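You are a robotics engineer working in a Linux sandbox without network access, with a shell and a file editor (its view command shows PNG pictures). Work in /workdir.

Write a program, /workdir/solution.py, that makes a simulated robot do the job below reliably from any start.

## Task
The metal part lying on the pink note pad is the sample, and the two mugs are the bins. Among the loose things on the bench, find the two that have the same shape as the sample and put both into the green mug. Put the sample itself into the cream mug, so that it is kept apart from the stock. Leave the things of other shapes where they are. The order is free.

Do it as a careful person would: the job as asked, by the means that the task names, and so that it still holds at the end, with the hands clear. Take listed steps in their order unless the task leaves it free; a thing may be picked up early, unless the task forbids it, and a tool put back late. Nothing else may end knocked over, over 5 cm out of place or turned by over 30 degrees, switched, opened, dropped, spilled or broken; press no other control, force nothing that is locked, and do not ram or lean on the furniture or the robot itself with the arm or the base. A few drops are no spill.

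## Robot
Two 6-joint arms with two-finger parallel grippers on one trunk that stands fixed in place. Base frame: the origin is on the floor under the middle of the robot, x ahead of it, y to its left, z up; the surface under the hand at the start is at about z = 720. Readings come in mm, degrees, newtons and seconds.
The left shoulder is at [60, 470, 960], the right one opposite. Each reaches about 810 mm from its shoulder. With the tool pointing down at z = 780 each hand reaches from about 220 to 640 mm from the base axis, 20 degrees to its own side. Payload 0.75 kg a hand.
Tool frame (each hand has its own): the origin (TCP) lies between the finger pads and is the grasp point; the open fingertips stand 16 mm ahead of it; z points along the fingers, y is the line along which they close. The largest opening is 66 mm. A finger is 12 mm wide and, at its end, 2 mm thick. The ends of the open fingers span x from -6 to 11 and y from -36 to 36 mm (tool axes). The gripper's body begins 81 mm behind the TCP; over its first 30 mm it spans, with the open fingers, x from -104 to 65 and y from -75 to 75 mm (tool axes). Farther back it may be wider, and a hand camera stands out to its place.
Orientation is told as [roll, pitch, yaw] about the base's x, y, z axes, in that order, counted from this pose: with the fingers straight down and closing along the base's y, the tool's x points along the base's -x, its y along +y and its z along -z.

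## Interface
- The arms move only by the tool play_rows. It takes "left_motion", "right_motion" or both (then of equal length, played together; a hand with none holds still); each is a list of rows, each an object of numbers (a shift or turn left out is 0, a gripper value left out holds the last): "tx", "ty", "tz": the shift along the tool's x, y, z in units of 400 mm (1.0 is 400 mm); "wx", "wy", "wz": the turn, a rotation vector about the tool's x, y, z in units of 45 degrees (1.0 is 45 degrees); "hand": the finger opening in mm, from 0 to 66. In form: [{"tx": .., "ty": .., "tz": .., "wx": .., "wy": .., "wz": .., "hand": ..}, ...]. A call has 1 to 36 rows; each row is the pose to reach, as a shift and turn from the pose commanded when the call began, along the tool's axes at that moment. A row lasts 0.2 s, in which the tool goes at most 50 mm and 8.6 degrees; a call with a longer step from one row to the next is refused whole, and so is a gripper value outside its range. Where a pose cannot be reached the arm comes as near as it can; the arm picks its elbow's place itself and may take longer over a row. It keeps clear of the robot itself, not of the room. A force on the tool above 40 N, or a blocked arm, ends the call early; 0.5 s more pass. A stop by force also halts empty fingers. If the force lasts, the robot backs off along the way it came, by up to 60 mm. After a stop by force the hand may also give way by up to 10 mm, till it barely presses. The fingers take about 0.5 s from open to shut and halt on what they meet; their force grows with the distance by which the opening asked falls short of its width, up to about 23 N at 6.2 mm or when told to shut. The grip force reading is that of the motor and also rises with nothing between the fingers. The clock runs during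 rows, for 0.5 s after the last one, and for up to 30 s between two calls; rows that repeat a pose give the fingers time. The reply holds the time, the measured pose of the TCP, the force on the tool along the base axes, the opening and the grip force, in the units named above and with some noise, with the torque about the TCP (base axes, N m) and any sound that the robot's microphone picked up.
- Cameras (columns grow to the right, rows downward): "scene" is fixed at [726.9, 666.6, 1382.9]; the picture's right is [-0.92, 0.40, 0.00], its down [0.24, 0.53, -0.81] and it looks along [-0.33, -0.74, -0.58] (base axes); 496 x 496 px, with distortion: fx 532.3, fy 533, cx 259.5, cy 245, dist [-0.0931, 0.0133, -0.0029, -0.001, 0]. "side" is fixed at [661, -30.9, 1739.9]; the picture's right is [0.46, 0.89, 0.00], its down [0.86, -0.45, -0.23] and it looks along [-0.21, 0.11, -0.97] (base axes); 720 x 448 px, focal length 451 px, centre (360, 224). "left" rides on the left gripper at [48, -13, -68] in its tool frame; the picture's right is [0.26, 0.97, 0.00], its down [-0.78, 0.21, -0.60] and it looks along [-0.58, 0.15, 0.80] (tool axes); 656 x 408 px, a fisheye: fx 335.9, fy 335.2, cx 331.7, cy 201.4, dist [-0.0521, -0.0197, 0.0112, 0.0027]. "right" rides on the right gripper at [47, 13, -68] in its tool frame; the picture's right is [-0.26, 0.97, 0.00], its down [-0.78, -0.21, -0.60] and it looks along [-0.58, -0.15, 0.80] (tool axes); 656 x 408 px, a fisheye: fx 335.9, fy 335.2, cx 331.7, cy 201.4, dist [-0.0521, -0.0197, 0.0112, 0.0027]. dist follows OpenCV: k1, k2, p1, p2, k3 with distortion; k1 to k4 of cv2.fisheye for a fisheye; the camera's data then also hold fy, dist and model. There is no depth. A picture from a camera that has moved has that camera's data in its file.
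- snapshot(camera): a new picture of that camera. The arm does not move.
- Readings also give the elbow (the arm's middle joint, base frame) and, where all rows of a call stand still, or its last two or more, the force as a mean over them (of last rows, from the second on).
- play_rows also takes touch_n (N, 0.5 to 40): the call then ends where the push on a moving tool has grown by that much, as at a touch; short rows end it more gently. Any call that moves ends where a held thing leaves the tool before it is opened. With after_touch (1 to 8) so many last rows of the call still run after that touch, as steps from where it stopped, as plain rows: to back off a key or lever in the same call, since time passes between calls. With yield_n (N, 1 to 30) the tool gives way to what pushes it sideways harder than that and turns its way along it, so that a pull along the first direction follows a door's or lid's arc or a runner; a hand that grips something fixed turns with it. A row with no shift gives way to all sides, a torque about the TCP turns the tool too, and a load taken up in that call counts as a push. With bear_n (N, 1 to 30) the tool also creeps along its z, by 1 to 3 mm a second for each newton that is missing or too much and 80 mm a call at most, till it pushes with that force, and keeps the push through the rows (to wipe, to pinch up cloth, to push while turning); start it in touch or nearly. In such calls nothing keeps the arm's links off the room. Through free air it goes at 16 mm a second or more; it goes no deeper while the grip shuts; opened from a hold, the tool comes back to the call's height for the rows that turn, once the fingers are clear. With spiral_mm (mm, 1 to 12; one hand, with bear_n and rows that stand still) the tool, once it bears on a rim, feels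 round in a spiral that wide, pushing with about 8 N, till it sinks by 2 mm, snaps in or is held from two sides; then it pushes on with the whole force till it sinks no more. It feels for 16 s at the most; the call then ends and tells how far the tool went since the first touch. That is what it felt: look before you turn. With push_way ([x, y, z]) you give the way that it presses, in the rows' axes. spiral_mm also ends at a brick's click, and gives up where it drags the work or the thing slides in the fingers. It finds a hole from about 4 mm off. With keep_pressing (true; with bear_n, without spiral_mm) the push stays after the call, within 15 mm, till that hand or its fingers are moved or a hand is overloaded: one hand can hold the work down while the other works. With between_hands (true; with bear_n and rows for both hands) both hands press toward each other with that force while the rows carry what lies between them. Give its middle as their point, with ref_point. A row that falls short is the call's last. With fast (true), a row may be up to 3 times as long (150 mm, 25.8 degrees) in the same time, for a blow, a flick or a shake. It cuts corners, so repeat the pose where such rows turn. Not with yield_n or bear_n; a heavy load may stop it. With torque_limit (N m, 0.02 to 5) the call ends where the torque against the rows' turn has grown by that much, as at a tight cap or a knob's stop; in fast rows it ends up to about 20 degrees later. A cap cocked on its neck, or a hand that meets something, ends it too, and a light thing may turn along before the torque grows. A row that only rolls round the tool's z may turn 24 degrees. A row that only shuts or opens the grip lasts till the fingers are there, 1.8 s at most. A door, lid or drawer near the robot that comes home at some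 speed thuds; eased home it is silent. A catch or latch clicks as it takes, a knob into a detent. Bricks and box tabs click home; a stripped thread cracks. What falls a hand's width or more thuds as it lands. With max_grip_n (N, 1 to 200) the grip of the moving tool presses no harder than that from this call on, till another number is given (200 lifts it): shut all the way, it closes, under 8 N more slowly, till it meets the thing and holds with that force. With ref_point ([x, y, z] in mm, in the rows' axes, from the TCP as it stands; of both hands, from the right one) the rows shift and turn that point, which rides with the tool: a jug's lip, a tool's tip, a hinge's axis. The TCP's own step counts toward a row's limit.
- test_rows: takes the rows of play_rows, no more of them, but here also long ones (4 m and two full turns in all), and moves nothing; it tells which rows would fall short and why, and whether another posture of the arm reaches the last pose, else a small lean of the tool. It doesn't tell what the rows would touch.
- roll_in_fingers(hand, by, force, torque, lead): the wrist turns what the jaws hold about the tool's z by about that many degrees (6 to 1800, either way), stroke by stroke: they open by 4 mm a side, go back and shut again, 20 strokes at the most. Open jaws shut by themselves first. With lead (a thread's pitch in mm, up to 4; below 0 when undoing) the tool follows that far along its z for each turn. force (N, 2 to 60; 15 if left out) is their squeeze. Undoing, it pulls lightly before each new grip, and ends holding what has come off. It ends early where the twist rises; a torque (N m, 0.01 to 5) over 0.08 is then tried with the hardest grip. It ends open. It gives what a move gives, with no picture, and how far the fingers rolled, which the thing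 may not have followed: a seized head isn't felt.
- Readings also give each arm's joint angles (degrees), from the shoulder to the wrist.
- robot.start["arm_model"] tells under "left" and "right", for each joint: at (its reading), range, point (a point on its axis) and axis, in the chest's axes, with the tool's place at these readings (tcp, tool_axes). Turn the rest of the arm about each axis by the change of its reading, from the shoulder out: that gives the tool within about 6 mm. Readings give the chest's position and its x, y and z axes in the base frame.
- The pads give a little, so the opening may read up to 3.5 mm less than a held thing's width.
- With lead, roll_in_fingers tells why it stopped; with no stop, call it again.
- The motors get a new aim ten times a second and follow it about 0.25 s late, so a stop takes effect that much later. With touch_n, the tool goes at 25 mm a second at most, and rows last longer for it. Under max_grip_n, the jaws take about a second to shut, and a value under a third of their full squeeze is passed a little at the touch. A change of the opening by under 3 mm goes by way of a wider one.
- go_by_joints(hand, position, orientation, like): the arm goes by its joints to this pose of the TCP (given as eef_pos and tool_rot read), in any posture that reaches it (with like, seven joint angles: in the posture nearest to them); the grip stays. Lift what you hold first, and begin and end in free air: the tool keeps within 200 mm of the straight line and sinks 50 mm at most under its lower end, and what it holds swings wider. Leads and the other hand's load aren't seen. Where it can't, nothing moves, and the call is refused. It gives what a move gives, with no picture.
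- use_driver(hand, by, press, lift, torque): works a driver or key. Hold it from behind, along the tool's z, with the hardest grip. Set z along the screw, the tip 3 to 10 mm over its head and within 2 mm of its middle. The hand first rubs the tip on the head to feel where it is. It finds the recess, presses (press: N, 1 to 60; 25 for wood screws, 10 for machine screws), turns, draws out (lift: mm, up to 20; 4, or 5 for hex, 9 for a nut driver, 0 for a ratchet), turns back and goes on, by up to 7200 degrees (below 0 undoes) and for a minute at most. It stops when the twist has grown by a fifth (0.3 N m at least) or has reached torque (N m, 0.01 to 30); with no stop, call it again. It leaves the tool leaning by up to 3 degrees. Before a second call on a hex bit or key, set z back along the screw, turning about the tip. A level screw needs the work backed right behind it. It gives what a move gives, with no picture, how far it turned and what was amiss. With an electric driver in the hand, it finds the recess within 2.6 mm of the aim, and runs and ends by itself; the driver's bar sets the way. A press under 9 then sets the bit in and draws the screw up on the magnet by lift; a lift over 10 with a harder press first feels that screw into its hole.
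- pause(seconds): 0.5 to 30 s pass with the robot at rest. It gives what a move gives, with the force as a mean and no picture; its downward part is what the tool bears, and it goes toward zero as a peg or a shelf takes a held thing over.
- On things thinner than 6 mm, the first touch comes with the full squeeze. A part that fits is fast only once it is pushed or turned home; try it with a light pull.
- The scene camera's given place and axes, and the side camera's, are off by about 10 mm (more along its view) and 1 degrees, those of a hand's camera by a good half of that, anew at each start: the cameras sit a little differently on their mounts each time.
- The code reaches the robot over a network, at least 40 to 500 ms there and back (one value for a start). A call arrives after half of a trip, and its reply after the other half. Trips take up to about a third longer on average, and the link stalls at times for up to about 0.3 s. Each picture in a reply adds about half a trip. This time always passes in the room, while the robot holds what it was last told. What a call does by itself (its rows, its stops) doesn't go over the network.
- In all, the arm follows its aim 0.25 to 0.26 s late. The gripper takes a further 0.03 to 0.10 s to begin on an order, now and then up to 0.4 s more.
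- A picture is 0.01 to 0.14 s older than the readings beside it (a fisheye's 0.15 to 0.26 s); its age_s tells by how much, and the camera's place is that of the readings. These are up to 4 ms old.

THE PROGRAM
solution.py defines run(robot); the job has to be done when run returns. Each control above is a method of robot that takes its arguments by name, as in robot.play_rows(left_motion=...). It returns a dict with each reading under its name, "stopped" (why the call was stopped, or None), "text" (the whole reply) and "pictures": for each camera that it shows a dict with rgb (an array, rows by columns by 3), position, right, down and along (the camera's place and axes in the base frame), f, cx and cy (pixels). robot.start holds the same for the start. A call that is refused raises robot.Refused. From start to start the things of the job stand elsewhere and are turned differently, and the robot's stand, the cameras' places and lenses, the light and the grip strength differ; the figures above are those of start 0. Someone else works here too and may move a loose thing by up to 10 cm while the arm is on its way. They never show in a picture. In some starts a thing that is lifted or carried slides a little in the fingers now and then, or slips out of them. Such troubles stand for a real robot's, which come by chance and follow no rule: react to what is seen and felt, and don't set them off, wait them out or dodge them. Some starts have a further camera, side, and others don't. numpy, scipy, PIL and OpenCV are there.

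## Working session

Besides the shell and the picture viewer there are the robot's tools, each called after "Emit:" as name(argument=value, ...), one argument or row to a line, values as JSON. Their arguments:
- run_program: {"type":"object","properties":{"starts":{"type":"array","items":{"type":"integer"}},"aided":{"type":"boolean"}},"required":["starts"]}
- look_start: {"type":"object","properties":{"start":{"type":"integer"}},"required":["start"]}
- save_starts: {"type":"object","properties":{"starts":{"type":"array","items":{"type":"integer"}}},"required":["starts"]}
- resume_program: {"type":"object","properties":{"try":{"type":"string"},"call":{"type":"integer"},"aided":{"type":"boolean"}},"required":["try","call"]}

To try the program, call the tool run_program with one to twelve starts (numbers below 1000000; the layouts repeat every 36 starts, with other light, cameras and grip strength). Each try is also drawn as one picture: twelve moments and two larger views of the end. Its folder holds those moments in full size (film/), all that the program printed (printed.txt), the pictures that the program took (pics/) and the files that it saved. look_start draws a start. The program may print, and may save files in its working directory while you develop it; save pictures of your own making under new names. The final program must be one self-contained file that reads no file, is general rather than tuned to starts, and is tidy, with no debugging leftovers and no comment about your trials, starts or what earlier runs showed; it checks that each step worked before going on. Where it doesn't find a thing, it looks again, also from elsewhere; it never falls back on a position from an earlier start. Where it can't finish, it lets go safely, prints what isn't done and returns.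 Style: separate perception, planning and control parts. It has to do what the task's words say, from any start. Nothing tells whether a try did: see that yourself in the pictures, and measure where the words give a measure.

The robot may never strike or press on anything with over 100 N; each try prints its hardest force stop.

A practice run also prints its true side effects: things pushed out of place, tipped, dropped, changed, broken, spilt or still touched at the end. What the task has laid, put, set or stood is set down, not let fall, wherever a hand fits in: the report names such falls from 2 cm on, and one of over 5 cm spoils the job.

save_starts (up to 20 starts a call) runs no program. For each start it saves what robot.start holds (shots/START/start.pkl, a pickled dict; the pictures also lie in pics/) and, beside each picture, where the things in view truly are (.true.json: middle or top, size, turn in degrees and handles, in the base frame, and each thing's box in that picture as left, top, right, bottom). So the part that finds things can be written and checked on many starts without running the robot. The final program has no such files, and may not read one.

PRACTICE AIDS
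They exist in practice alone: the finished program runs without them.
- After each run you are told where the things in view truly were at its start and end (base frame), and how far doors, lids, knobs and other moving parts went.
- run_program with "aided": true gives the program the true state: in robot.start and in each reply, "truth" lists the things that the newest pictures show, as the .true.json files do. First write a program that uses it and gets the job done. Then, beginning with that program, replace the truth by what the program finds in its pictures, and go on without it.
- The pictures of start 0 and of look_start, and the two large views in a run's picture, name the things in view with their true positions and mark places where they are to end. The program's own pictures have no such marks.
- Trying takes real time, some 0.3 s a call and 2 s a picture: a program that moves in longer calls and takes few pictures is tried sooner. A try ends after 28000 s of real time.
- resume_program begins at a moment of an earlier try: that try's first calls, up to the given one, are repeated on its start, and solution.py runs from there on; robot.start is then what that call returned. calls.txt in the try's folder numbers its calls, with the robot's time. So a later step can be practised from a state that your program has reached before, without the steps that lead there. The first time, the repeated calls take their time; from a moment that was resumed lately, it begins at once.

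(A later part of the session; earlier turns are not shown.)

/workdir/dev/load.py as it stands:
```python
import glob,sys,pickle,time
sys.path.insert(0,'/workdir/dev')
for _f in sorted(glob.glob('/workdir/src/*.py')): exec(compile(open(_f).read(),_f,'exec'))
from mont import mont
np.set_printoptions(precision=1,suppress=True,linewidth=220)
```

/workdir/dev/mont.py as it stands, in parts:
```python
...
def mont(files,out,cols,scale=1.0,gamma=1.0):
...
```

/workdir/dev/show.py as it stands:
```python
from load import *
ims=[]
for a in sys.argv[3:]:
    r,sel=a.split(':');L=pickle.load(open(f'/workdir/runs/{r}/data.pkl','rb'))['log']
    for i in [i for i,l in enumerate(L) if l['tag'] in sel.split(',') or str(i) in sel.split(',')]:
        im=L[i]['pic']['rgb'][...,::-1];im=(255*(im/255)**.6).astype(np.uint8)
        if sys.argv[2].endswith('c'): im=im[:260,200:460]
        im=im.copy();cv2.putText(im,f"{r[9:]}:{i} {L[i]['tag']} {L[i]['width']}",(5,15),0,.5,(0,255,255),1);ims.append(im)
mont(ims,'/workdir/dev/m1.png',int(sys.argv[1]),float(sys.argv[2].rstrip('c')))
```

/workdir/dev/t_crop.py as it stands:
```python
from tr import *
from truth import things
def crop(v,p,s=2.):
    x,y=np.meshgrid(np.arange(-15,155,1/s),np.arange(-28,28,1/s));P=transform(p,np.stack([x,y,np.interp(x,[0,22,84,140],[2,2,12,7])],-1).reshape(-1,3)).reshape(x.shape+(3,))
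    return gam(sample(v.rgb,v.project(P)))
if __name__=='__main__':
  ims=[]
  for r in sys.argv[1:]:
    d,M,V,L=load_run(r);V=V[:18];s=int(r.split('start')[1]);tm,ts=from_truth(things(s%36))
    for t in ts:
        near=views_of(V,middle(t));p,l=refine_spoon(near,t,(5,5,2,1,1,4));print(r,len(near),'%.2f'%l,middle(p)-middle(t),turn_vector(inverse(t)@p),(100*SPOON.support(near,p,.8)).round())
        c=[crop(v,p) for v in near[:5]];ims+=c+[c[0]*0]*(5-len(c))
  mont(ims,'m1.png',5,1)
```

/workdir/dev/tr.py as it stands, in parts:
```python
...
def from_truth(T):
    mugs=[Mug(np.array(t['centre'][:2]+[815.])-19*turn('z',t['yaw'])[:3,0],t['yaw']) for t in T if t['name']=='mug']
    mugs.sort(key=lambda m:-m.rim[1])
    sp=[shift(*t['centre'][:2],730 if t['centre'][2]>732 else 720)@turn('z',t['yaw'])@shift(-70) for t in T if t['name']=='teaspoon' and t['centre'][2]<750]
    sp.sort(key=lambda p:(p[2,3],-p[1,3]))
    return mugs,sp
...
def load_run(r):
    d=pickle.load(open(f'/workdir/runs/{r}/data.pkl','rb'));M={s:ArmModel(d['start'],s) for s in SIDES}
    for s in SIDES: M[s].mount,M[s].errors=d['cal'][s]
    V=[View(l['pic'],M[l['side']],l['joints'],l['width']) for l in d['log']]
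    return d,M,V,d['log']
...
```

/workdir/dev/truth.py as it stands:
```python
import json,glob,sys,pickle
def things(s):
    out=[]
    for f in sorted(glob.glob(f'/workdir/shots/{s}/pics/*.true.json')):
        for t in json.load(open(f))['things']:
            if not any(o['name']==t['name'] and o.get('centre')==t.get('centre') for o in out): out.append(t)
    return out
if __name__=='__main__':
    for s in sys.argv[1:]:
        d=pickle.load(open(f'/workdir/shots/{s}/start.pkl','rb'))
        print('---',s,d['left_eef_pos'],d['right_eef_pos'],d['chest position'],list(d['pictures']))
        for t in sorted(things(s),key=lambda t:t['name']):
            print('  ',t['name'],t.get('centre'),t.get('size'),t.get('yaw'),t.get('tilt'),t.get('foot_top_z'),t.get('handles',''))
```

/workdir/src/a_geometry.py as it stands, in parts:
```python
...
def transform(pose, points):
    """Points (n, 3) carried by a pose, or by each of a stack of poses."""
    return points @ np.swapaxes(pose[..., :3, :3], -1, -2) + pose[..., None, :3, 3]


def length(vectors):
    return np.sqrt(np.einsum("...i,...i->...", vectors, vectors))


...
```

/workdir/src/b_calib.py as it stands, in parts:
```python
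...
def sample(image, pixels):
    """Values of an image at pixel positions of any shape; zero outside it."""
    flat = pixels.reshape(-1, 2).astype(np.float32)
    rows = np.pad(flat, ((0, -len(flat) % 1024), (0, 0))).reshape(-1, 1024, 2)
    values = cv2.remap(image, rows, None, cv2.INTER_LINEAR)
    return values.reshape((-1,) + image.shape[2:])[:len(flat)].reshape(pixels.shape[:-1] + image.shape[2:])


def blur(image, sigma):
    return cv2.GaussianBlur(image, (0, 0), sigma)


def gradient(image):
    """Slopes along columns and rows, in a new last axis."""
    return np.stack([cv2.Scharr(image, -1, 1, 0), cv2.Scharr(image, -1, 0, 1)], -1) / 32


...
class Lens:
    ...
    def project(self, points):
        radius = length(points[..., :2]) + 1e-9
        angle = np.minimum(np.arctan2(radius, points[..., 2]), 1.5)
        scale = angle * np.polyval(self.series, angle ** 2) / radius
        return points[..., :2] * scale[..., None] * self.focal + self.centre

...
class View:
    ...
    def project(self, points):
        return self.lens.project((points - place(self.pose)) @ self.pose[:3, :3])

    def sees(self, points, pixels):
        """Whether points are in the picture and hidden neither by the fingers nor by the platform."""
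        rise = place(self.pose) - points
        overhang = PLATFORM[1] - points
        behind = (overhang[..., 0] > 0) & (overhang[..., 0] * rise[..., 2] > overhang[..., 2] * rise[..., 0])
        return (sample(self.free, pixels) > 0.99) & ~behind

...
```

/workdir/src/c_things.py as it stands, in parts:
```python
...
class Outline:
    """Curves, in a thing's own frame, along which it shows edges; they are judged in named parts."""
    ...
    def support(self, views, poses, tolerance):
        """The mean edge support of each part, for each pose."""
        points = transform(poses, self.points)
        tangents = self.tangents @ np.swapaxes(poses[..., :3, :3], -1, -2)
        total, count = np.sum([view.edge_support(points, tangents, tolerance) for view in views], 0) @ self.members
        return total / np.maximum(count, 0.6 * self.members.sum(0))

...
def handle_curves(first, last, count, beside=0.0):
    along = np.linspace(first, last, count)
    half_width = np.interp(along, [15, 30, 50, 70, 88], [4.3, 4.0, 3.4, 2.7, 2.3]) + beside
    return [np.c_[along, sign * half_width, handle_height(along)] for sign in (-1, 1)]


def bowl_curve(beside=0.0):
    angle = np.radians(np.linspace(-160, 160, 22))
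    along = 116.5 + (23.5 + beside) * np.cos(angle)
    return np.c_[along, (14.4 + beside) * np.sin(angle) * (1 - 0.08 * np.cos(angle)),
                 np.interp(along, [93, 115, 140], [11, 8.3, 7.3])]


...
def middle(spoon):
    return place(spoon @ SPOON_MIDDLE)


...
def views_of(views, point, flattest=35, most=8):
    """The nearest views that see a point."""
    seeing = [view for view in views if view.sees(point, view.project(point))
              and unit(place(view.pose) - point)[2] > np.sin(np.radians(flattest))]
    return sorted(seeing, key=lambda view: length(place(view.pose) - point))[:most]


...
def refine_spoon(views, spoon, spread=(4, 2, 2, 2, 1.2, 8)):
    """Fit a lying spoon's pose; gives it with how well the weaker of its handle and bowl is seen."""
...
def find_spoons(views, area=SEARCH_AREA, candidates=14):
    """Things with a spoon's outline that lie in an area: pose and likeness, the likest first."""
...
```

View /workdir/dev/m1.png

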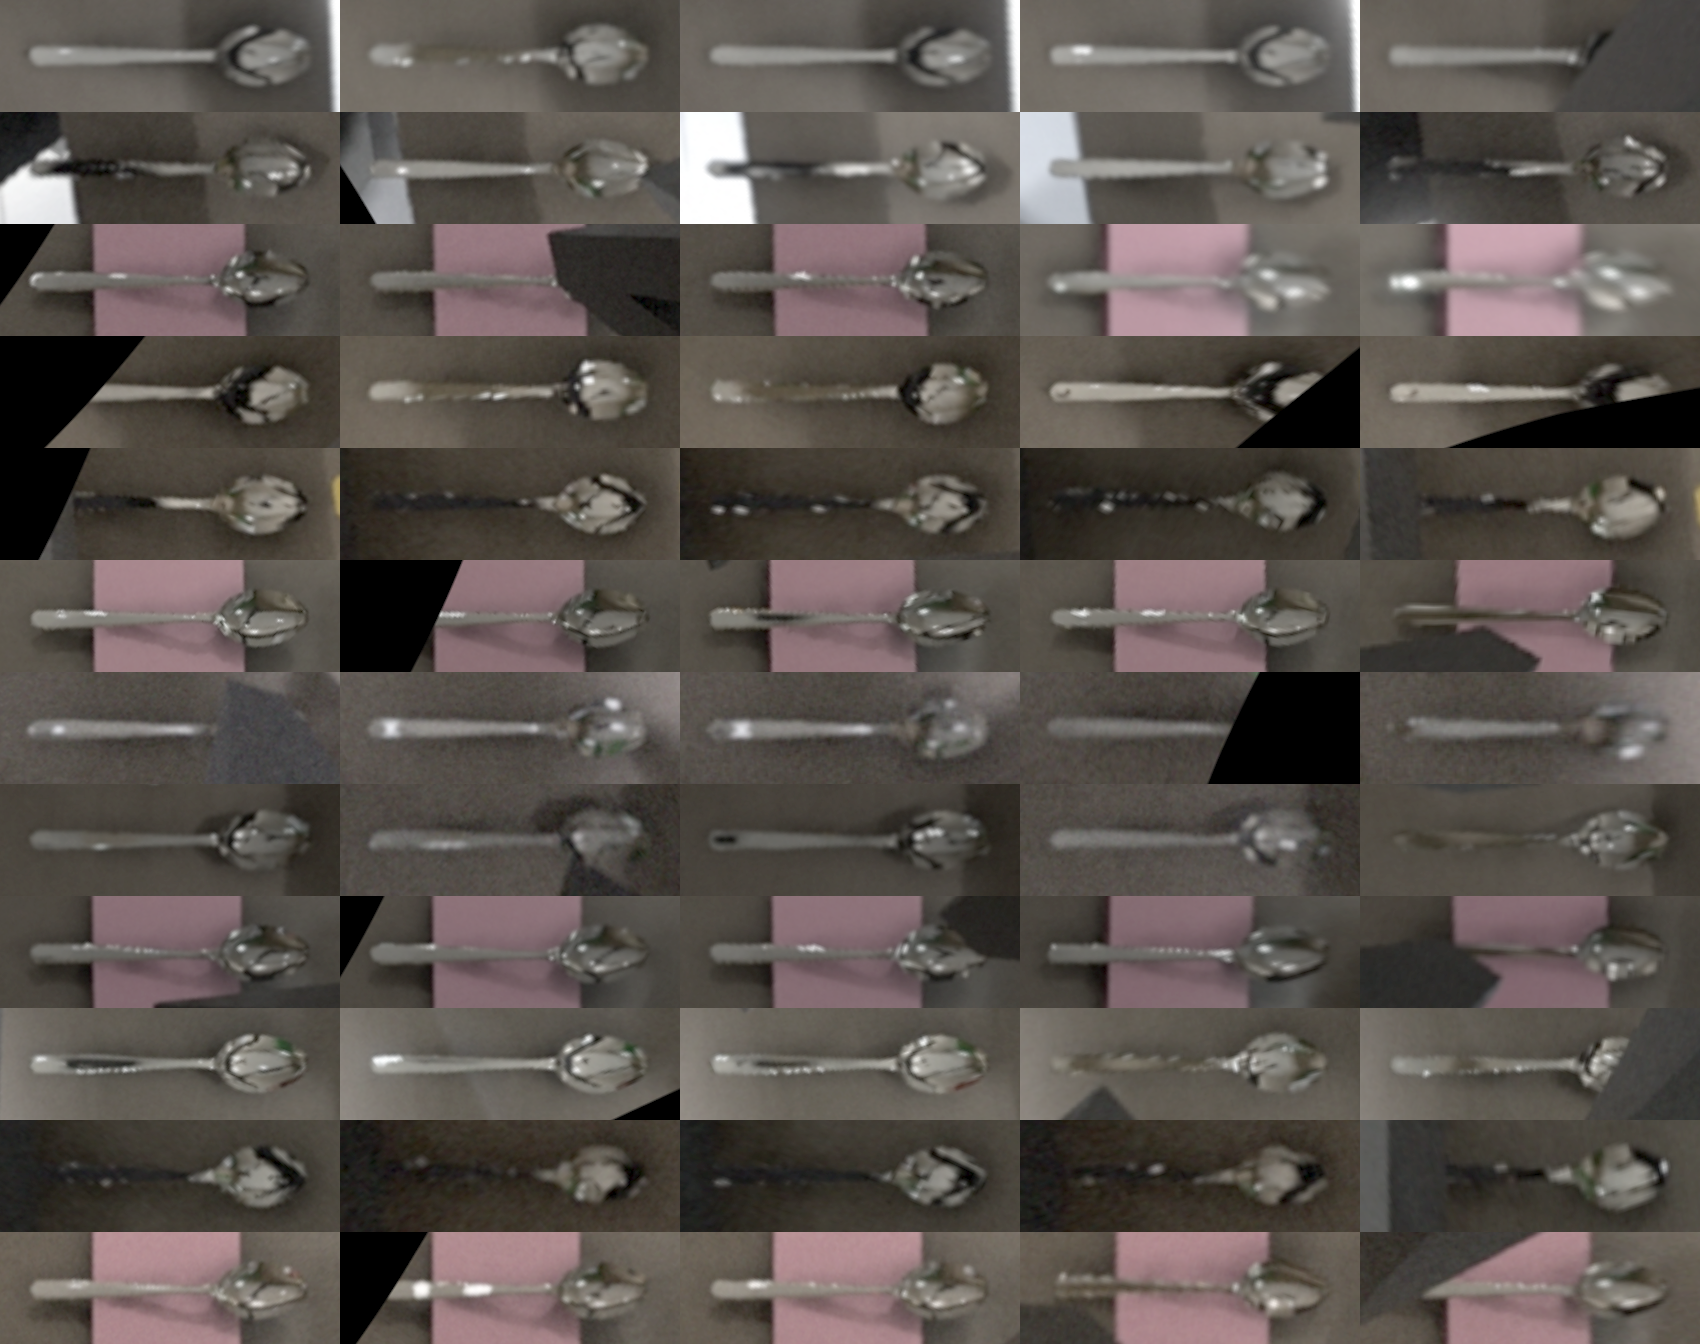

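```bash
cd /workdir/dev && cat > t_cand.py <<'E'
from tr import *
from truth import things
from t_crop import crop
b=bowl_curve()
O=Outline(hl=(1,handle_curves(4,88,15)[:1]),hr=(1,handle_curves(4,88,15)[1:]),s1=(1,[b[:4]]),f1=(1,[b[4:8]]),tip=(1,[b[8:14]]),f2=(1,[b[14:18]]),s2=(1,[b[18:]]))
along=np.r_[np.arange(6,90,8.),np.arange(100,136,6.)];hw=np.interp(along,[0,88,100,112,124,135],[4.3,2.3,11,14.5,13,8])
IN=np.c_[along,0*along,np.interp(along,[0,22,84,140],[2,2,12,7])];OUT=[IN+np.c_[0*along,s*(hw+6),0*along] for s in(1,-1)]
def cues(near,p):
    R=[]
    for v in near:
        P=transform(p,np.array([IN]+OUT));u=v.project(P);ok=v.sees(P,u).all(0)
        if ok.sum()<8: continue
        c=blur(v.colour,1);base=np.median(c[v.free>0][::11],0);i,l,r=sample(c,u)[:,ok]-base
        ch=lambda x:length(x-x.mean(-1,keepdims=True))
        R.append([np.median(abs(l-r).mean(-1)),np.percentile(ch(i),80),np.median(i.mean(-1)-(l+r).mean(-1)/2)])
    return np.median(R,0) if R else np.zeros(3)
ims=[];rows=[]
for r in sys.argv[1:]:
    d,M,V,L=load_run(r);V=V[:18];s=int(r.split('start')[1]);tm,ts=from_truth(things(s%36))
    S=find_spoons(V,candidates=30)
    S=[(p,l,0) for p,l in S if min(length(middle(t)-middle(p)) for t in ts)>15 and l>.27]+[(*refine_spoon(views_of(V,middle(t)),t,(5,5,2,1,1,4)),1) for t in ts]
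    for p,l,t in S:
        near=views_of(V,middle(p));rows.append((t,l,r[9:],middle(p).round(),(100*O.support(near,p,.8)).round(),(100*SPOON.support(near,p,.8)[2:]).round(),(100*cues(near,p)).round(),crop(near[0],p)))
rows.sort(key=lambda r:(-r[0],-r[1]))
np.set_printoptions(formatter={'float':lambda x:'%4d'%x})
for r in rows: print(r[0],'%.2f %2s'%r[1:3],*r[3:7])
mont([r[7] for r in rows if not r[0]],'m1.png',5,1)
E
python3 t_cand.py 005_start0 006_start{1,2,3,4,5,34}
```

```text
1 0.61  1 [ 318  222  726] [  81   78   56   45   68   84   64] [  87   -2   21] [  13    8   63]
1 0.59  2 [ 282  208  729] [  78   83   48   70   60   58   47] [  87   -2   16] [  14    7   81]
1 0.58  0 [ 470  207  728] [  85   86   49   68   33   54   38] [  48    0   13] [   8    9   63]
1 0.56  4 [ 469  -80  725] [  79   85   23   48   52   75   29] [  50   -3   12] [  12    9   54]
1 0.55  3 [ 320  169  726] [  85   83   37   61   38   79   32] [  64   -1   17] [  18    7   67]
1 0.55 34 [ 385  220  728] [  62   64   64   44   34   56   72] [  72   -5    7] [  12    7   50]
1 0.54  2 [ 400 -168  738] [  58   73   33   54   47   79   37] [  42   -5    5] [  15    7    8]
1 0.53  0 [ 322  -15  728] [  71   71   76   60   22   68   46] [  53   -1   15] [   7    9   45]
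1 0.51  4 [ 321  223  725] [  88   81   69   72   27   67   26] [  51   25   20] [  36    9   62]
1 0.50  1 [ 282  -10  725] [  78   71   34   55   32   60   26] [  48    5    9] [  14    8   39]
1 0.48  3 [ 317  -85  730] [  62   62   53   72   39   57   24] [  44    0   13] [  13    8   32]
1 0.48  5 [ 355  -39  727] [  75   63   61   47   27   15   49] [  55    0    9] [  12    8   50]
1 0.46  0 [ 501 -170  737] [  51   63   38   41   24   52   45] [  66   -2    7] [  17    7   15]
1 0.45  5 [ 459  209  728] [  76   78   13   14   38   41   40] [  21   -1    7] [  12    7   65]
1 0.44  3 [ 398 -217  741] [  54   61   37   38   20   56   33] [  42   -4    2] [  12    8   24]
1 0.44  1 [ 494 -172  736] [  55   59   31   34   36   59   43] [  68   -3    8] [  15    7   14]
1 0.44 34 [ 399 -218  737] [  55   50   35   31   29   62   32] [  28   -3    1] [  10    7   16]
1 0.44  2 [ 223   82  729] [  42   48   59   70   42   68   66] [  14  -10   15] [  15   10   10]
1 0.41  5 [ 442 -224  737] [  51   59   24   47   33   54   19] [  59   -2    6] [  19    8   17]
1 0.39  4 [ 542 -225  733] [  55   63   27   15   21   57   33] [  54   -2    7] [  12    8   10]
1 0.35 34 [ 206   34  727] [  31   25   54   53   36   60   75] [  15   -4    7] [  10   10   -5]
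0 0.51  1 [ 395  331  726] [  77   56   28   89   47   46   24] [ -18    0   10] [  33   10  -11]
0 0.47  1 [ 400  349  728] [  63   74   28   44   44   78   18] [  -8   -1   14] [  33   10   -7]
0 0.47  4 [ 453  295  726] [  71   48   15   67   52   45   25] [  -2   -1    7] [  77   64   -4]
0 0.46  1 [ 141 -152  726] [  79   82    1   22   12   58   79] [   4   25    1] [  90   11    0]
0 0.46  0 [ 403  332  727] [  76   52   22   75   44   41   19] [ -15    0   11] [  35    9  -12]
0 0.45  3 [ 739  181  729] [  61   60    9   26   38   54   33] [   2    2    1] [   9   12   22]
0 0.45  3 [ 294  285  726] [  69   48   18   82   52   40   15] [ -21   -1    5] [  34    8  -13]
0 0.45  2 [ 298  335  729] [  47   78   29   46   39   77   27] [  -7    3   14] [  49   62  -11]
0 0.44 34 [ 299  301  730] [  74   55   17   68   37   31   40] [  -2   -1   13] [  85   58   -3]
0 0.44  0 [ 151  174  728] [  69   81   66   43    2   17    2] [   2   16   -1] [  98   15   -4]
0 0.44  4 [ 142 -128  725] [  69   67    4   37    4   43   75] [ -16   10    1] [ 142   18   16]
0 0.44  3 [ 299  302  727] [  78   55   11   72   48   35   32] [ -18    2   16] [  83   56    5]
0 0.43  2 [ 740  444  733] [  68   52   26   91   10   48   58] [ -26    4   17] [ 116    3  -24]
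0 0.43  4 [ 143 -232  727] [  89   74    5  -12    9   53   92] [  -2   26    0] [ 134   13    9]
0 0.42 34 [ 300  285  727] [  42   69   29   35   55   68    8] [  -3   -3   11] [  91   60   -3]
0 0.40  1 [ 143 -211  729] [  89   89    6   -8   14   49   89] [   2   45   -1] [  80    8    6]
0 0.40  5 [ 138  126  726] [  62   74   60   44    9   13   -3] [ -15    1   -1] [ 195   16    5]
0 0.40  4 [ 449  278  725] [  45   61   35   39   53   74   31] [  -6    1   22] [  60   63    3]
0 0.39  1 [ 702  441  728] [  68   88   94   47   11   88  -10] [ -42   53   23] [ 132    9   -8]
0 0.38  1 [ 670  414  728] [  60   46   13   89    2   45   71] [ -23   11   14] [  89    2  -20]
0 0.38  5 [ 297 -213  722] [  16   51   65   71   41   78   25] [ -16   27    3] [  41   43   17]
0 0.38  1 [ 141 -101  726] [  50   58   56   66    8   26   -2] [  -4    2    2] [  59   15   -1]
0 0.38  4 [ 147  146  727] [  71   59    6    6   -2   60   75] [   3    2    3] [ 167   18    0]
0 0.38 34 [ 733  394  729] [  62   55   19   68  -15   52   57] [ -61    1   12] [ 114    5  -24]
0 0.37  0 [ 371  147  726] [  75   66   49   61   16    4    4] [  -4   -1   12] [  16   53   -5]
0 0.37  3 [ 745  394  725] [  63   59   18   73   -9   32   50] [  -7    6   12] [ 111    4  -18]
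0 0.36  5 [ 348  298  729] [  30   53   12   27   56   79    5] [  -4   -2    6] [  30    8   -7]
0 0.36  5 [ 343  281  728] [  55   34   17   85   46   10   14] [ -13    2    7] [  35    7   -9]
0 0.35  4 [ 714  358  727] [  50   41   18   51   -1   34   44] [ -27    2   10] [  76    8  -17]
0 0.35  2 [ 721  -83  724] [  48   45   -7    2    2   69   69] [  -5    3    2] [   4   31    2]
0 0.35  2 [ 703   81  730] [  63   48   34   50   23   12    7] [  14    0    5] [   7   10   18]
0 0.34  3 [ 753  424  727] [  64   66   52   49  -13   69   35] [ -37   13   24] [ 159    5   28]
0 0.34  4 [ 405  285  726] [  30   33   20   31   55   89   18] [   4   -1    3] [  29    7    2]
0 0.34  0 [ 151   90  728] [  50   43    0   34    1   58   40] [  -2    2    0] [  32   14    4]
0 0.34  1 [ 142  133  724] [  64   52    4    7    5   48   55] [ -11    9    2] [ 173   15   -3]
0 0.33  1 [ 755  424  726] [  62   40   21   94   -6   79   47] [ -23   31   18] [  85    3  -26]
0 0.33  5 [ 296 -119  724] [  50   -2   48   64   23   59   38] [  11  -16    0] [  38   42   19]
0 0.33  4 [ 291  144  723] [  56   53   25   41    0   52   39] [ -36   20    9] [  64    5  -35]
0 0.33 34 [ 725  415  727] [  58   57   66   33   -6   89  -21] [  17  -13   16] [ 132    8  -11]
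0 0.32 34 [ 749  133  730] [  48   53   43   38   10   19   50] [  -6   -3   16] [  10   13   20]
0 0.32  0 [ 662  412  728] [  35   45   62   39    7   91    4] [  -7    0   14] [  72    2  -10]
0 0.32  3 [ 678  175  728] [  49   47   34   30   34  -31   40] [  33  -20   -7] [  17   12   17]
0 0.32  2 [ 254  362  728] [  39   16   -3   77   32   51   36] [   9  -12   -1] [  17    8    0]
0 0.32  5 [ 711  376  727] [  47   32   22   58   -5   72   49] [ -10   14    8] [ 100    5  -33]
0 0.32  2 [ 267  149  727] [  74   75   41   48    5   17   15] [ -25   12   16] [  15   52    2]
0 0.32  1 [ 609  435  730] [  65   78   60   41   14   38   -6] [   5   20   19] [ 131    6   12]
0 0.32 34 [ 572  373  724] [  54   42    4   39   -1   48   63] [ -15   12    9] [  91    5  -14]
0 0.32  4 [ 762  133  728] [  27   46   26   50   19   42   58] [ -15   26    3] [   8    7   30]
0 0.32  3 [ 689  106  729] [  23   37    6   48   23   52   44] [  40  -18   -9] [  19   12   -1]
0 0.31  0 [ 715  412  727] [  57   90   80   58   -9    6    7] [ -36   40   13] [ 110    2  -22]
0 0.31 34 [ 725   34  726] [  41   39   12   48   -6   46   56] [  -3    4    7] [  14   10    1]
0 0.31  2 [ 621  420  726] [  86   62    2    1   -1   40   82] [ -22   11   16] [ 101    2   -2]
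0 0.31  2 [ 765  -92  730] [  34   36  -16   -6   30   67   46] [  -5   -1   -1] [   8   23    1]
0 0.31  0 [ 143 -130  727] [  41   24   -1    5   13   65   53] [  11   -4    0] [  94   14  -33]
0 0.31  5 [ 448 -196  729] [  22   29    9   28   70   73    1] [  -1    0    1] [  24   17    7]
0 0.31 34 [ 660  384  724] [  58   44   21   67   -3   83   45] [ -20   27   21] [ 103    4  -28]
0 0.30 34 [ 247  290  728] [  19   30   17   34   34   93   17] [  22  -13    0] [  22    7    2]
0 0.30  5 [ 686  392  729] [  54   59   43   19   15   73  -14] [ -36   35    7] [ 155   10   18]
0 0.30  3 [ 248  291  725] [  21   31    5   37   42   94   11] [  11  -18    3] [  17    8   11]
0 0.30  3 [ 684  103  728] [  33   39   58   32   19   21    6] [  -6  -27   -6] [   6   12   12]
0 0.30  2 [ 309   30  725] [  29   21    2   49   67   51   28] [  -6    3    3] [  36    7    9]
0 0.30  2 [ 579  421  727] [  46   54   55   75   -6   40   -7] [ -17   14   13] [  90    3  -21]
0 0.30  5 [ 742 -167  727] [  60   50   39   63   10   15   13] [ -12    5   18] [   9   29    2]
0 0.29  2 [ 669  434  727] [  60   48   46    7    7   83   47] [ -20   26   23] [ 119    4  -28]
0 0.29  1 [ 488 -145  728] [  22   23   -1   80   68   47   22] [   0    1    6] [  24   18   12]
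0 0.29  1 [ 500 -144  727] [  28   28   19   21   68   77    0] [   0    0   10] [  23   17    6]
0 0.29  0 [ 491 -386  724] [  33   45   19   57   -7   61   11] [   0    0    5] [  39    4  -11]
0 0.29  0 [ 508 -364  726] [  35   30    9   61    0   44   39] [   2    0    4] [  82    6  -17]
0 0.29  3 [ 716 -132  727] [  39   37   -4    2   -1   56   63] [  -6    2    3] [   5   33    2]
0 0.28  4 [ 135 -181  727] [  45   24    5   16    5   52   48] [  32   -4    0] [  95   13  -32]
0 0.28  2 [ 685  221  729] [  33   41    6    4   45    2   43] [  24  -32   -5] [  14   14    1]
0 0.27 34 [ 760  109  726] [  32   50   32   32   41   -9    6] [  64    0    6] [  18   13    4]
0 0.27  5 [ 297  287  728] [  23   26    6   18   29   81   11] [   4   -2    0] [   8    7    4]
```

View /workdir/dev/m1.png

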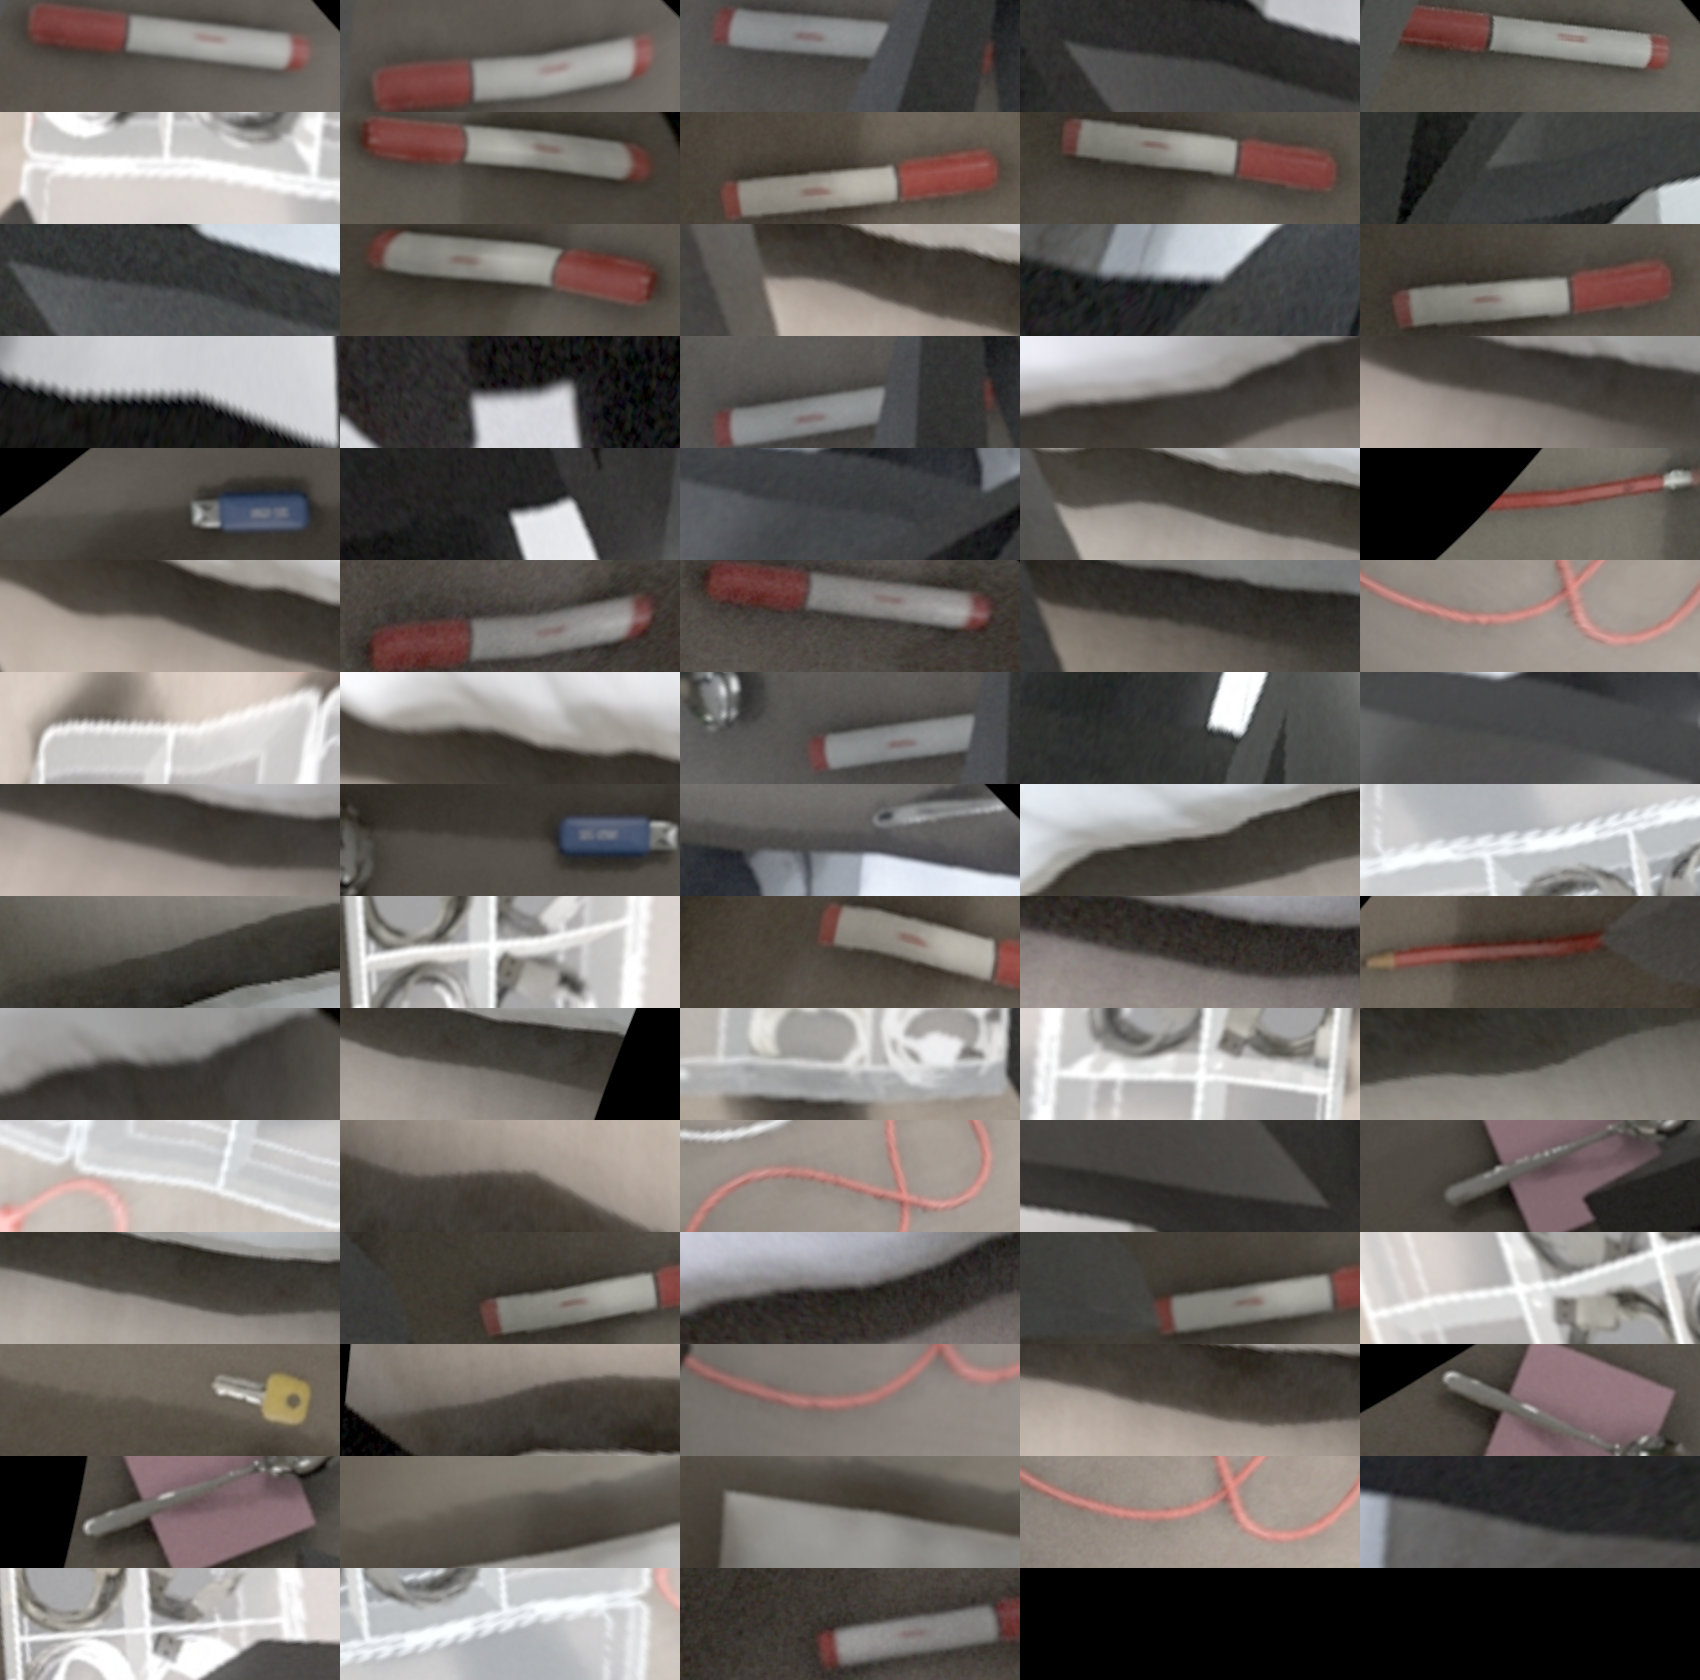

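```bash
cd /workdir/dev && cat > t_cand.py <<'E'
from tr import *
from truth import things
import os
x,y=np.meshgrid(np.arange(-14,155.),np.arange(-28,28.1))
hw=np.where(x<93,np.interp(x,[15,88],[4.3,2.3]),14.4*np.sqrt(np.clip(1-((x-116.5)/23.5)**2,0,1)))
BODY=(abs(y)<=np.maximum(hw,2))&(x>=0)&(x<=140);D=ndimage.distance_transform_edt(~BODY)
P0=np.stack([x,y,np.interp(x,[0,22,84,140],[2,2,12,7])],-1)
if not os.path.exists('cands.pkl'):
  rows=[]
  for r in sys.argv[1:]:
    d,M,V,L=load_run(r);V=V[:18];s=int(r.split('start')[1]);tm,ts=from_truth(things(s%36))
    S=find_spoons(V,candidates=40)
    S=[(p,l,0) for p,l in S if min(length(middle(t)-middle(p)) for t in ts)>15 and l>.2]+[(*refine_spoon(views_of(V,middle(t)),t,(5,5,2,1,1,4)),1) for t in ts]
    for p,l,t in S:
        near=views_of(V,middle(p));P=transform(p,P0);C=[]
        for v in near:
            u=v.project(P);c=blur(v.colour,.8);C.append((sample(c,u)-np.median(c[v.free>0][::11],0),v.sees(P,u)))
        rows.append((t,l,r[9:],middle(p).round(),C))
  pickle.dump(rows,open('cands.pkl','wb'))
rows=pickle.load(open('cands.pkl','rb'))
def cues(C):
    c=np.array([a for a,_ in C]);ok=np.array([ndimage.binary_erosion(b,border_value=1) for _,b in C])
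    def mean(val,m): return (val*ok*m).sum()/((ok*m).sum()+1e-9)
    g=np.array([np.sqrt((gradient(a)**2).sum(-1).mean(-1)) for a in c.astype(np.float32)])
    ring=(D>5)&(D<12);ch=length(c-c.mean(-1,keepdims=True))
    gl=min(mean(g,BODY&(x>93)&(sx*(x-116)>0)&(sy*y>0)) for sx in(1,-1) for sy in(1,-1))
    return gl*1000,mean(g,ring&(x>93))*1000,mean(g,ring)*1000,mean(ch>.25,BODY)*100,mean(abs(c-c[:,::-1]).mean(-1),ring&ok[:,::-1])*100,100*mean(g,ring&(x>93))/(gl+1e-9)
R=[(r[0],r[1],r[2],r[3],np.array(cues(r[4]))) for r in rows]
np.set_printoptions(formatter={'float':lambda x:'%4d'%x})
print('glit ringb ring tint asym ratio')
for r in sorted(R,key=lambda r:(-r[0],r[4][5])):
    if r[0] or r[4][5]<85: print(r[0],'%.2f %2s'%r[1:3],*r[3:])
E
python3 t_cand.py 005_start0 006_start{1,2,3,4,5,34}
```

```text
glit ringb ring tint asym ratio
1 0.55 34 [ 385  220  728] [  98   18   18    0   13   18]
1 0.35 34 [ 206   34  727] [ 119   24   24    0    9   20]
1 0.58  0 [ 470  207  728] [  99   20   16    3    8   20]
1 0.59  2 [ 282  208  729] [ 111   23   22    0   12   21]
1 0.44  2 [ 223   82  729] [ 121   26   23    0   10   21]
1 0.53  0 [ 322  -15  728] [ 109   23   19    0   13   21]
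1 0.55  3 [ 320  169  726] [  84   22   21    0   10   27]
1 0.50  1 [ 282  -10  725] [  84   22   27    0   23   27]
1 0.46  0 [ 501 -170  737] [  95   26   31    0   13   27]
1 0.48  3 [ 317  -85  730] [ 112   32   27    0   12   28]
1 0.51  4 [ 321  223  725] [  86   25   27    0   23   28]
1 0.54  2 [ 400 -168  738] [ 101   29   31    0   17   28]
1 0.44  1 [ 494 -172  736] [  85   25   31    0   13   29]
1 0.41  5 [ 442 -224  737] [  86   26   33    0   16   30]
1 0.56  4 [ 469  -80  725] [  77   24   20    0   10   31]
1 0.44 34 [ 399 -218  737] [  89   28   35    0   17   32]
1 0.45  5 [ 459  209  728] [  71   23   23    0   13   32]
1 0.44  3 [ 398 -217  741] [ 102   34   37    0   16   33]
1 0.48  5 [ 355  -39  727] [  79   26   22    0   11   33]
1 0.39  4 [ 542 -225  733] [  85   30   35    0    9   35]
1 0.61  1 [ 318  222  726] [  79   36   23    0   13   45]
0 0.30  2 [ 309   30  725] [  51   15   14   25   33   31]
0 0.38  5 [ 297 -213  722] [  66   22   22   46   40   33]
0 0.46  0 [ 403  332  727] [  49   17   26   11   37   36]
0 0.51  1 [ 395  331  726] [  43   16   23   10   37   38]
0 0.24  0 [ 357  339  728] [  66   31   27    0   28   47]
0 0.33  5 [ 296 -119  724] [  74   35   30   48   40   47]
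0 0.25  0 [ 237  228  724] [  54   28   28    0  118   52]
0 0.47  1 [ 400  349  728] [  39   23   22   13   38   58]
0 0.34  4 [ 405  285  726] [  49   29   35    1   35   58]
0 0.30 34 [ 247  290  728] [  67   40   31    0   32   60]
0 0.42 34 [ 300  285  727] [  36   22   28   52   52   61]
0 0.36  5 [ 343  281  728] [  50   31   33    8   40   62]
0 0.45  2 [ 298  335  729] [  43   27   30   55   48   64]
0 0.30  3 [ 248  291  725] [  55   37   28    0   30   67]
0 0.45  3 [ 294  285  726] [  35   24   31   10   48   69]
0 0.47  4 [ 453  295  726] [  33   23   24   49   48   70]
0 0.40  4 [ 449  278  725] [  34   24   30   47   44   70]
0 0.32  5 [ 711  376  727] [  63   47   43    0   74   74]
0 0.31 34 [ 725   34  726] [  21   16   17    1   15   77]
0 0.32  2 [ 254  362  728] [  61   48   29    0   32   79]
0 0.31  2 [ 745 -191  727] [  10    8   12   27    9   82]
0 0.23  5 [ 179   68  726] [  66   55   52    0  103   83]
0 0.44 34 [ 299  301  730] [  36   31   31   56   55   84]
```

```bash
cd /workdir/dev && python3 show.py 4 0.75 005_start0:over,watch,released,check 006_start3:over,watch,released,check
```

```text
(no output)
```

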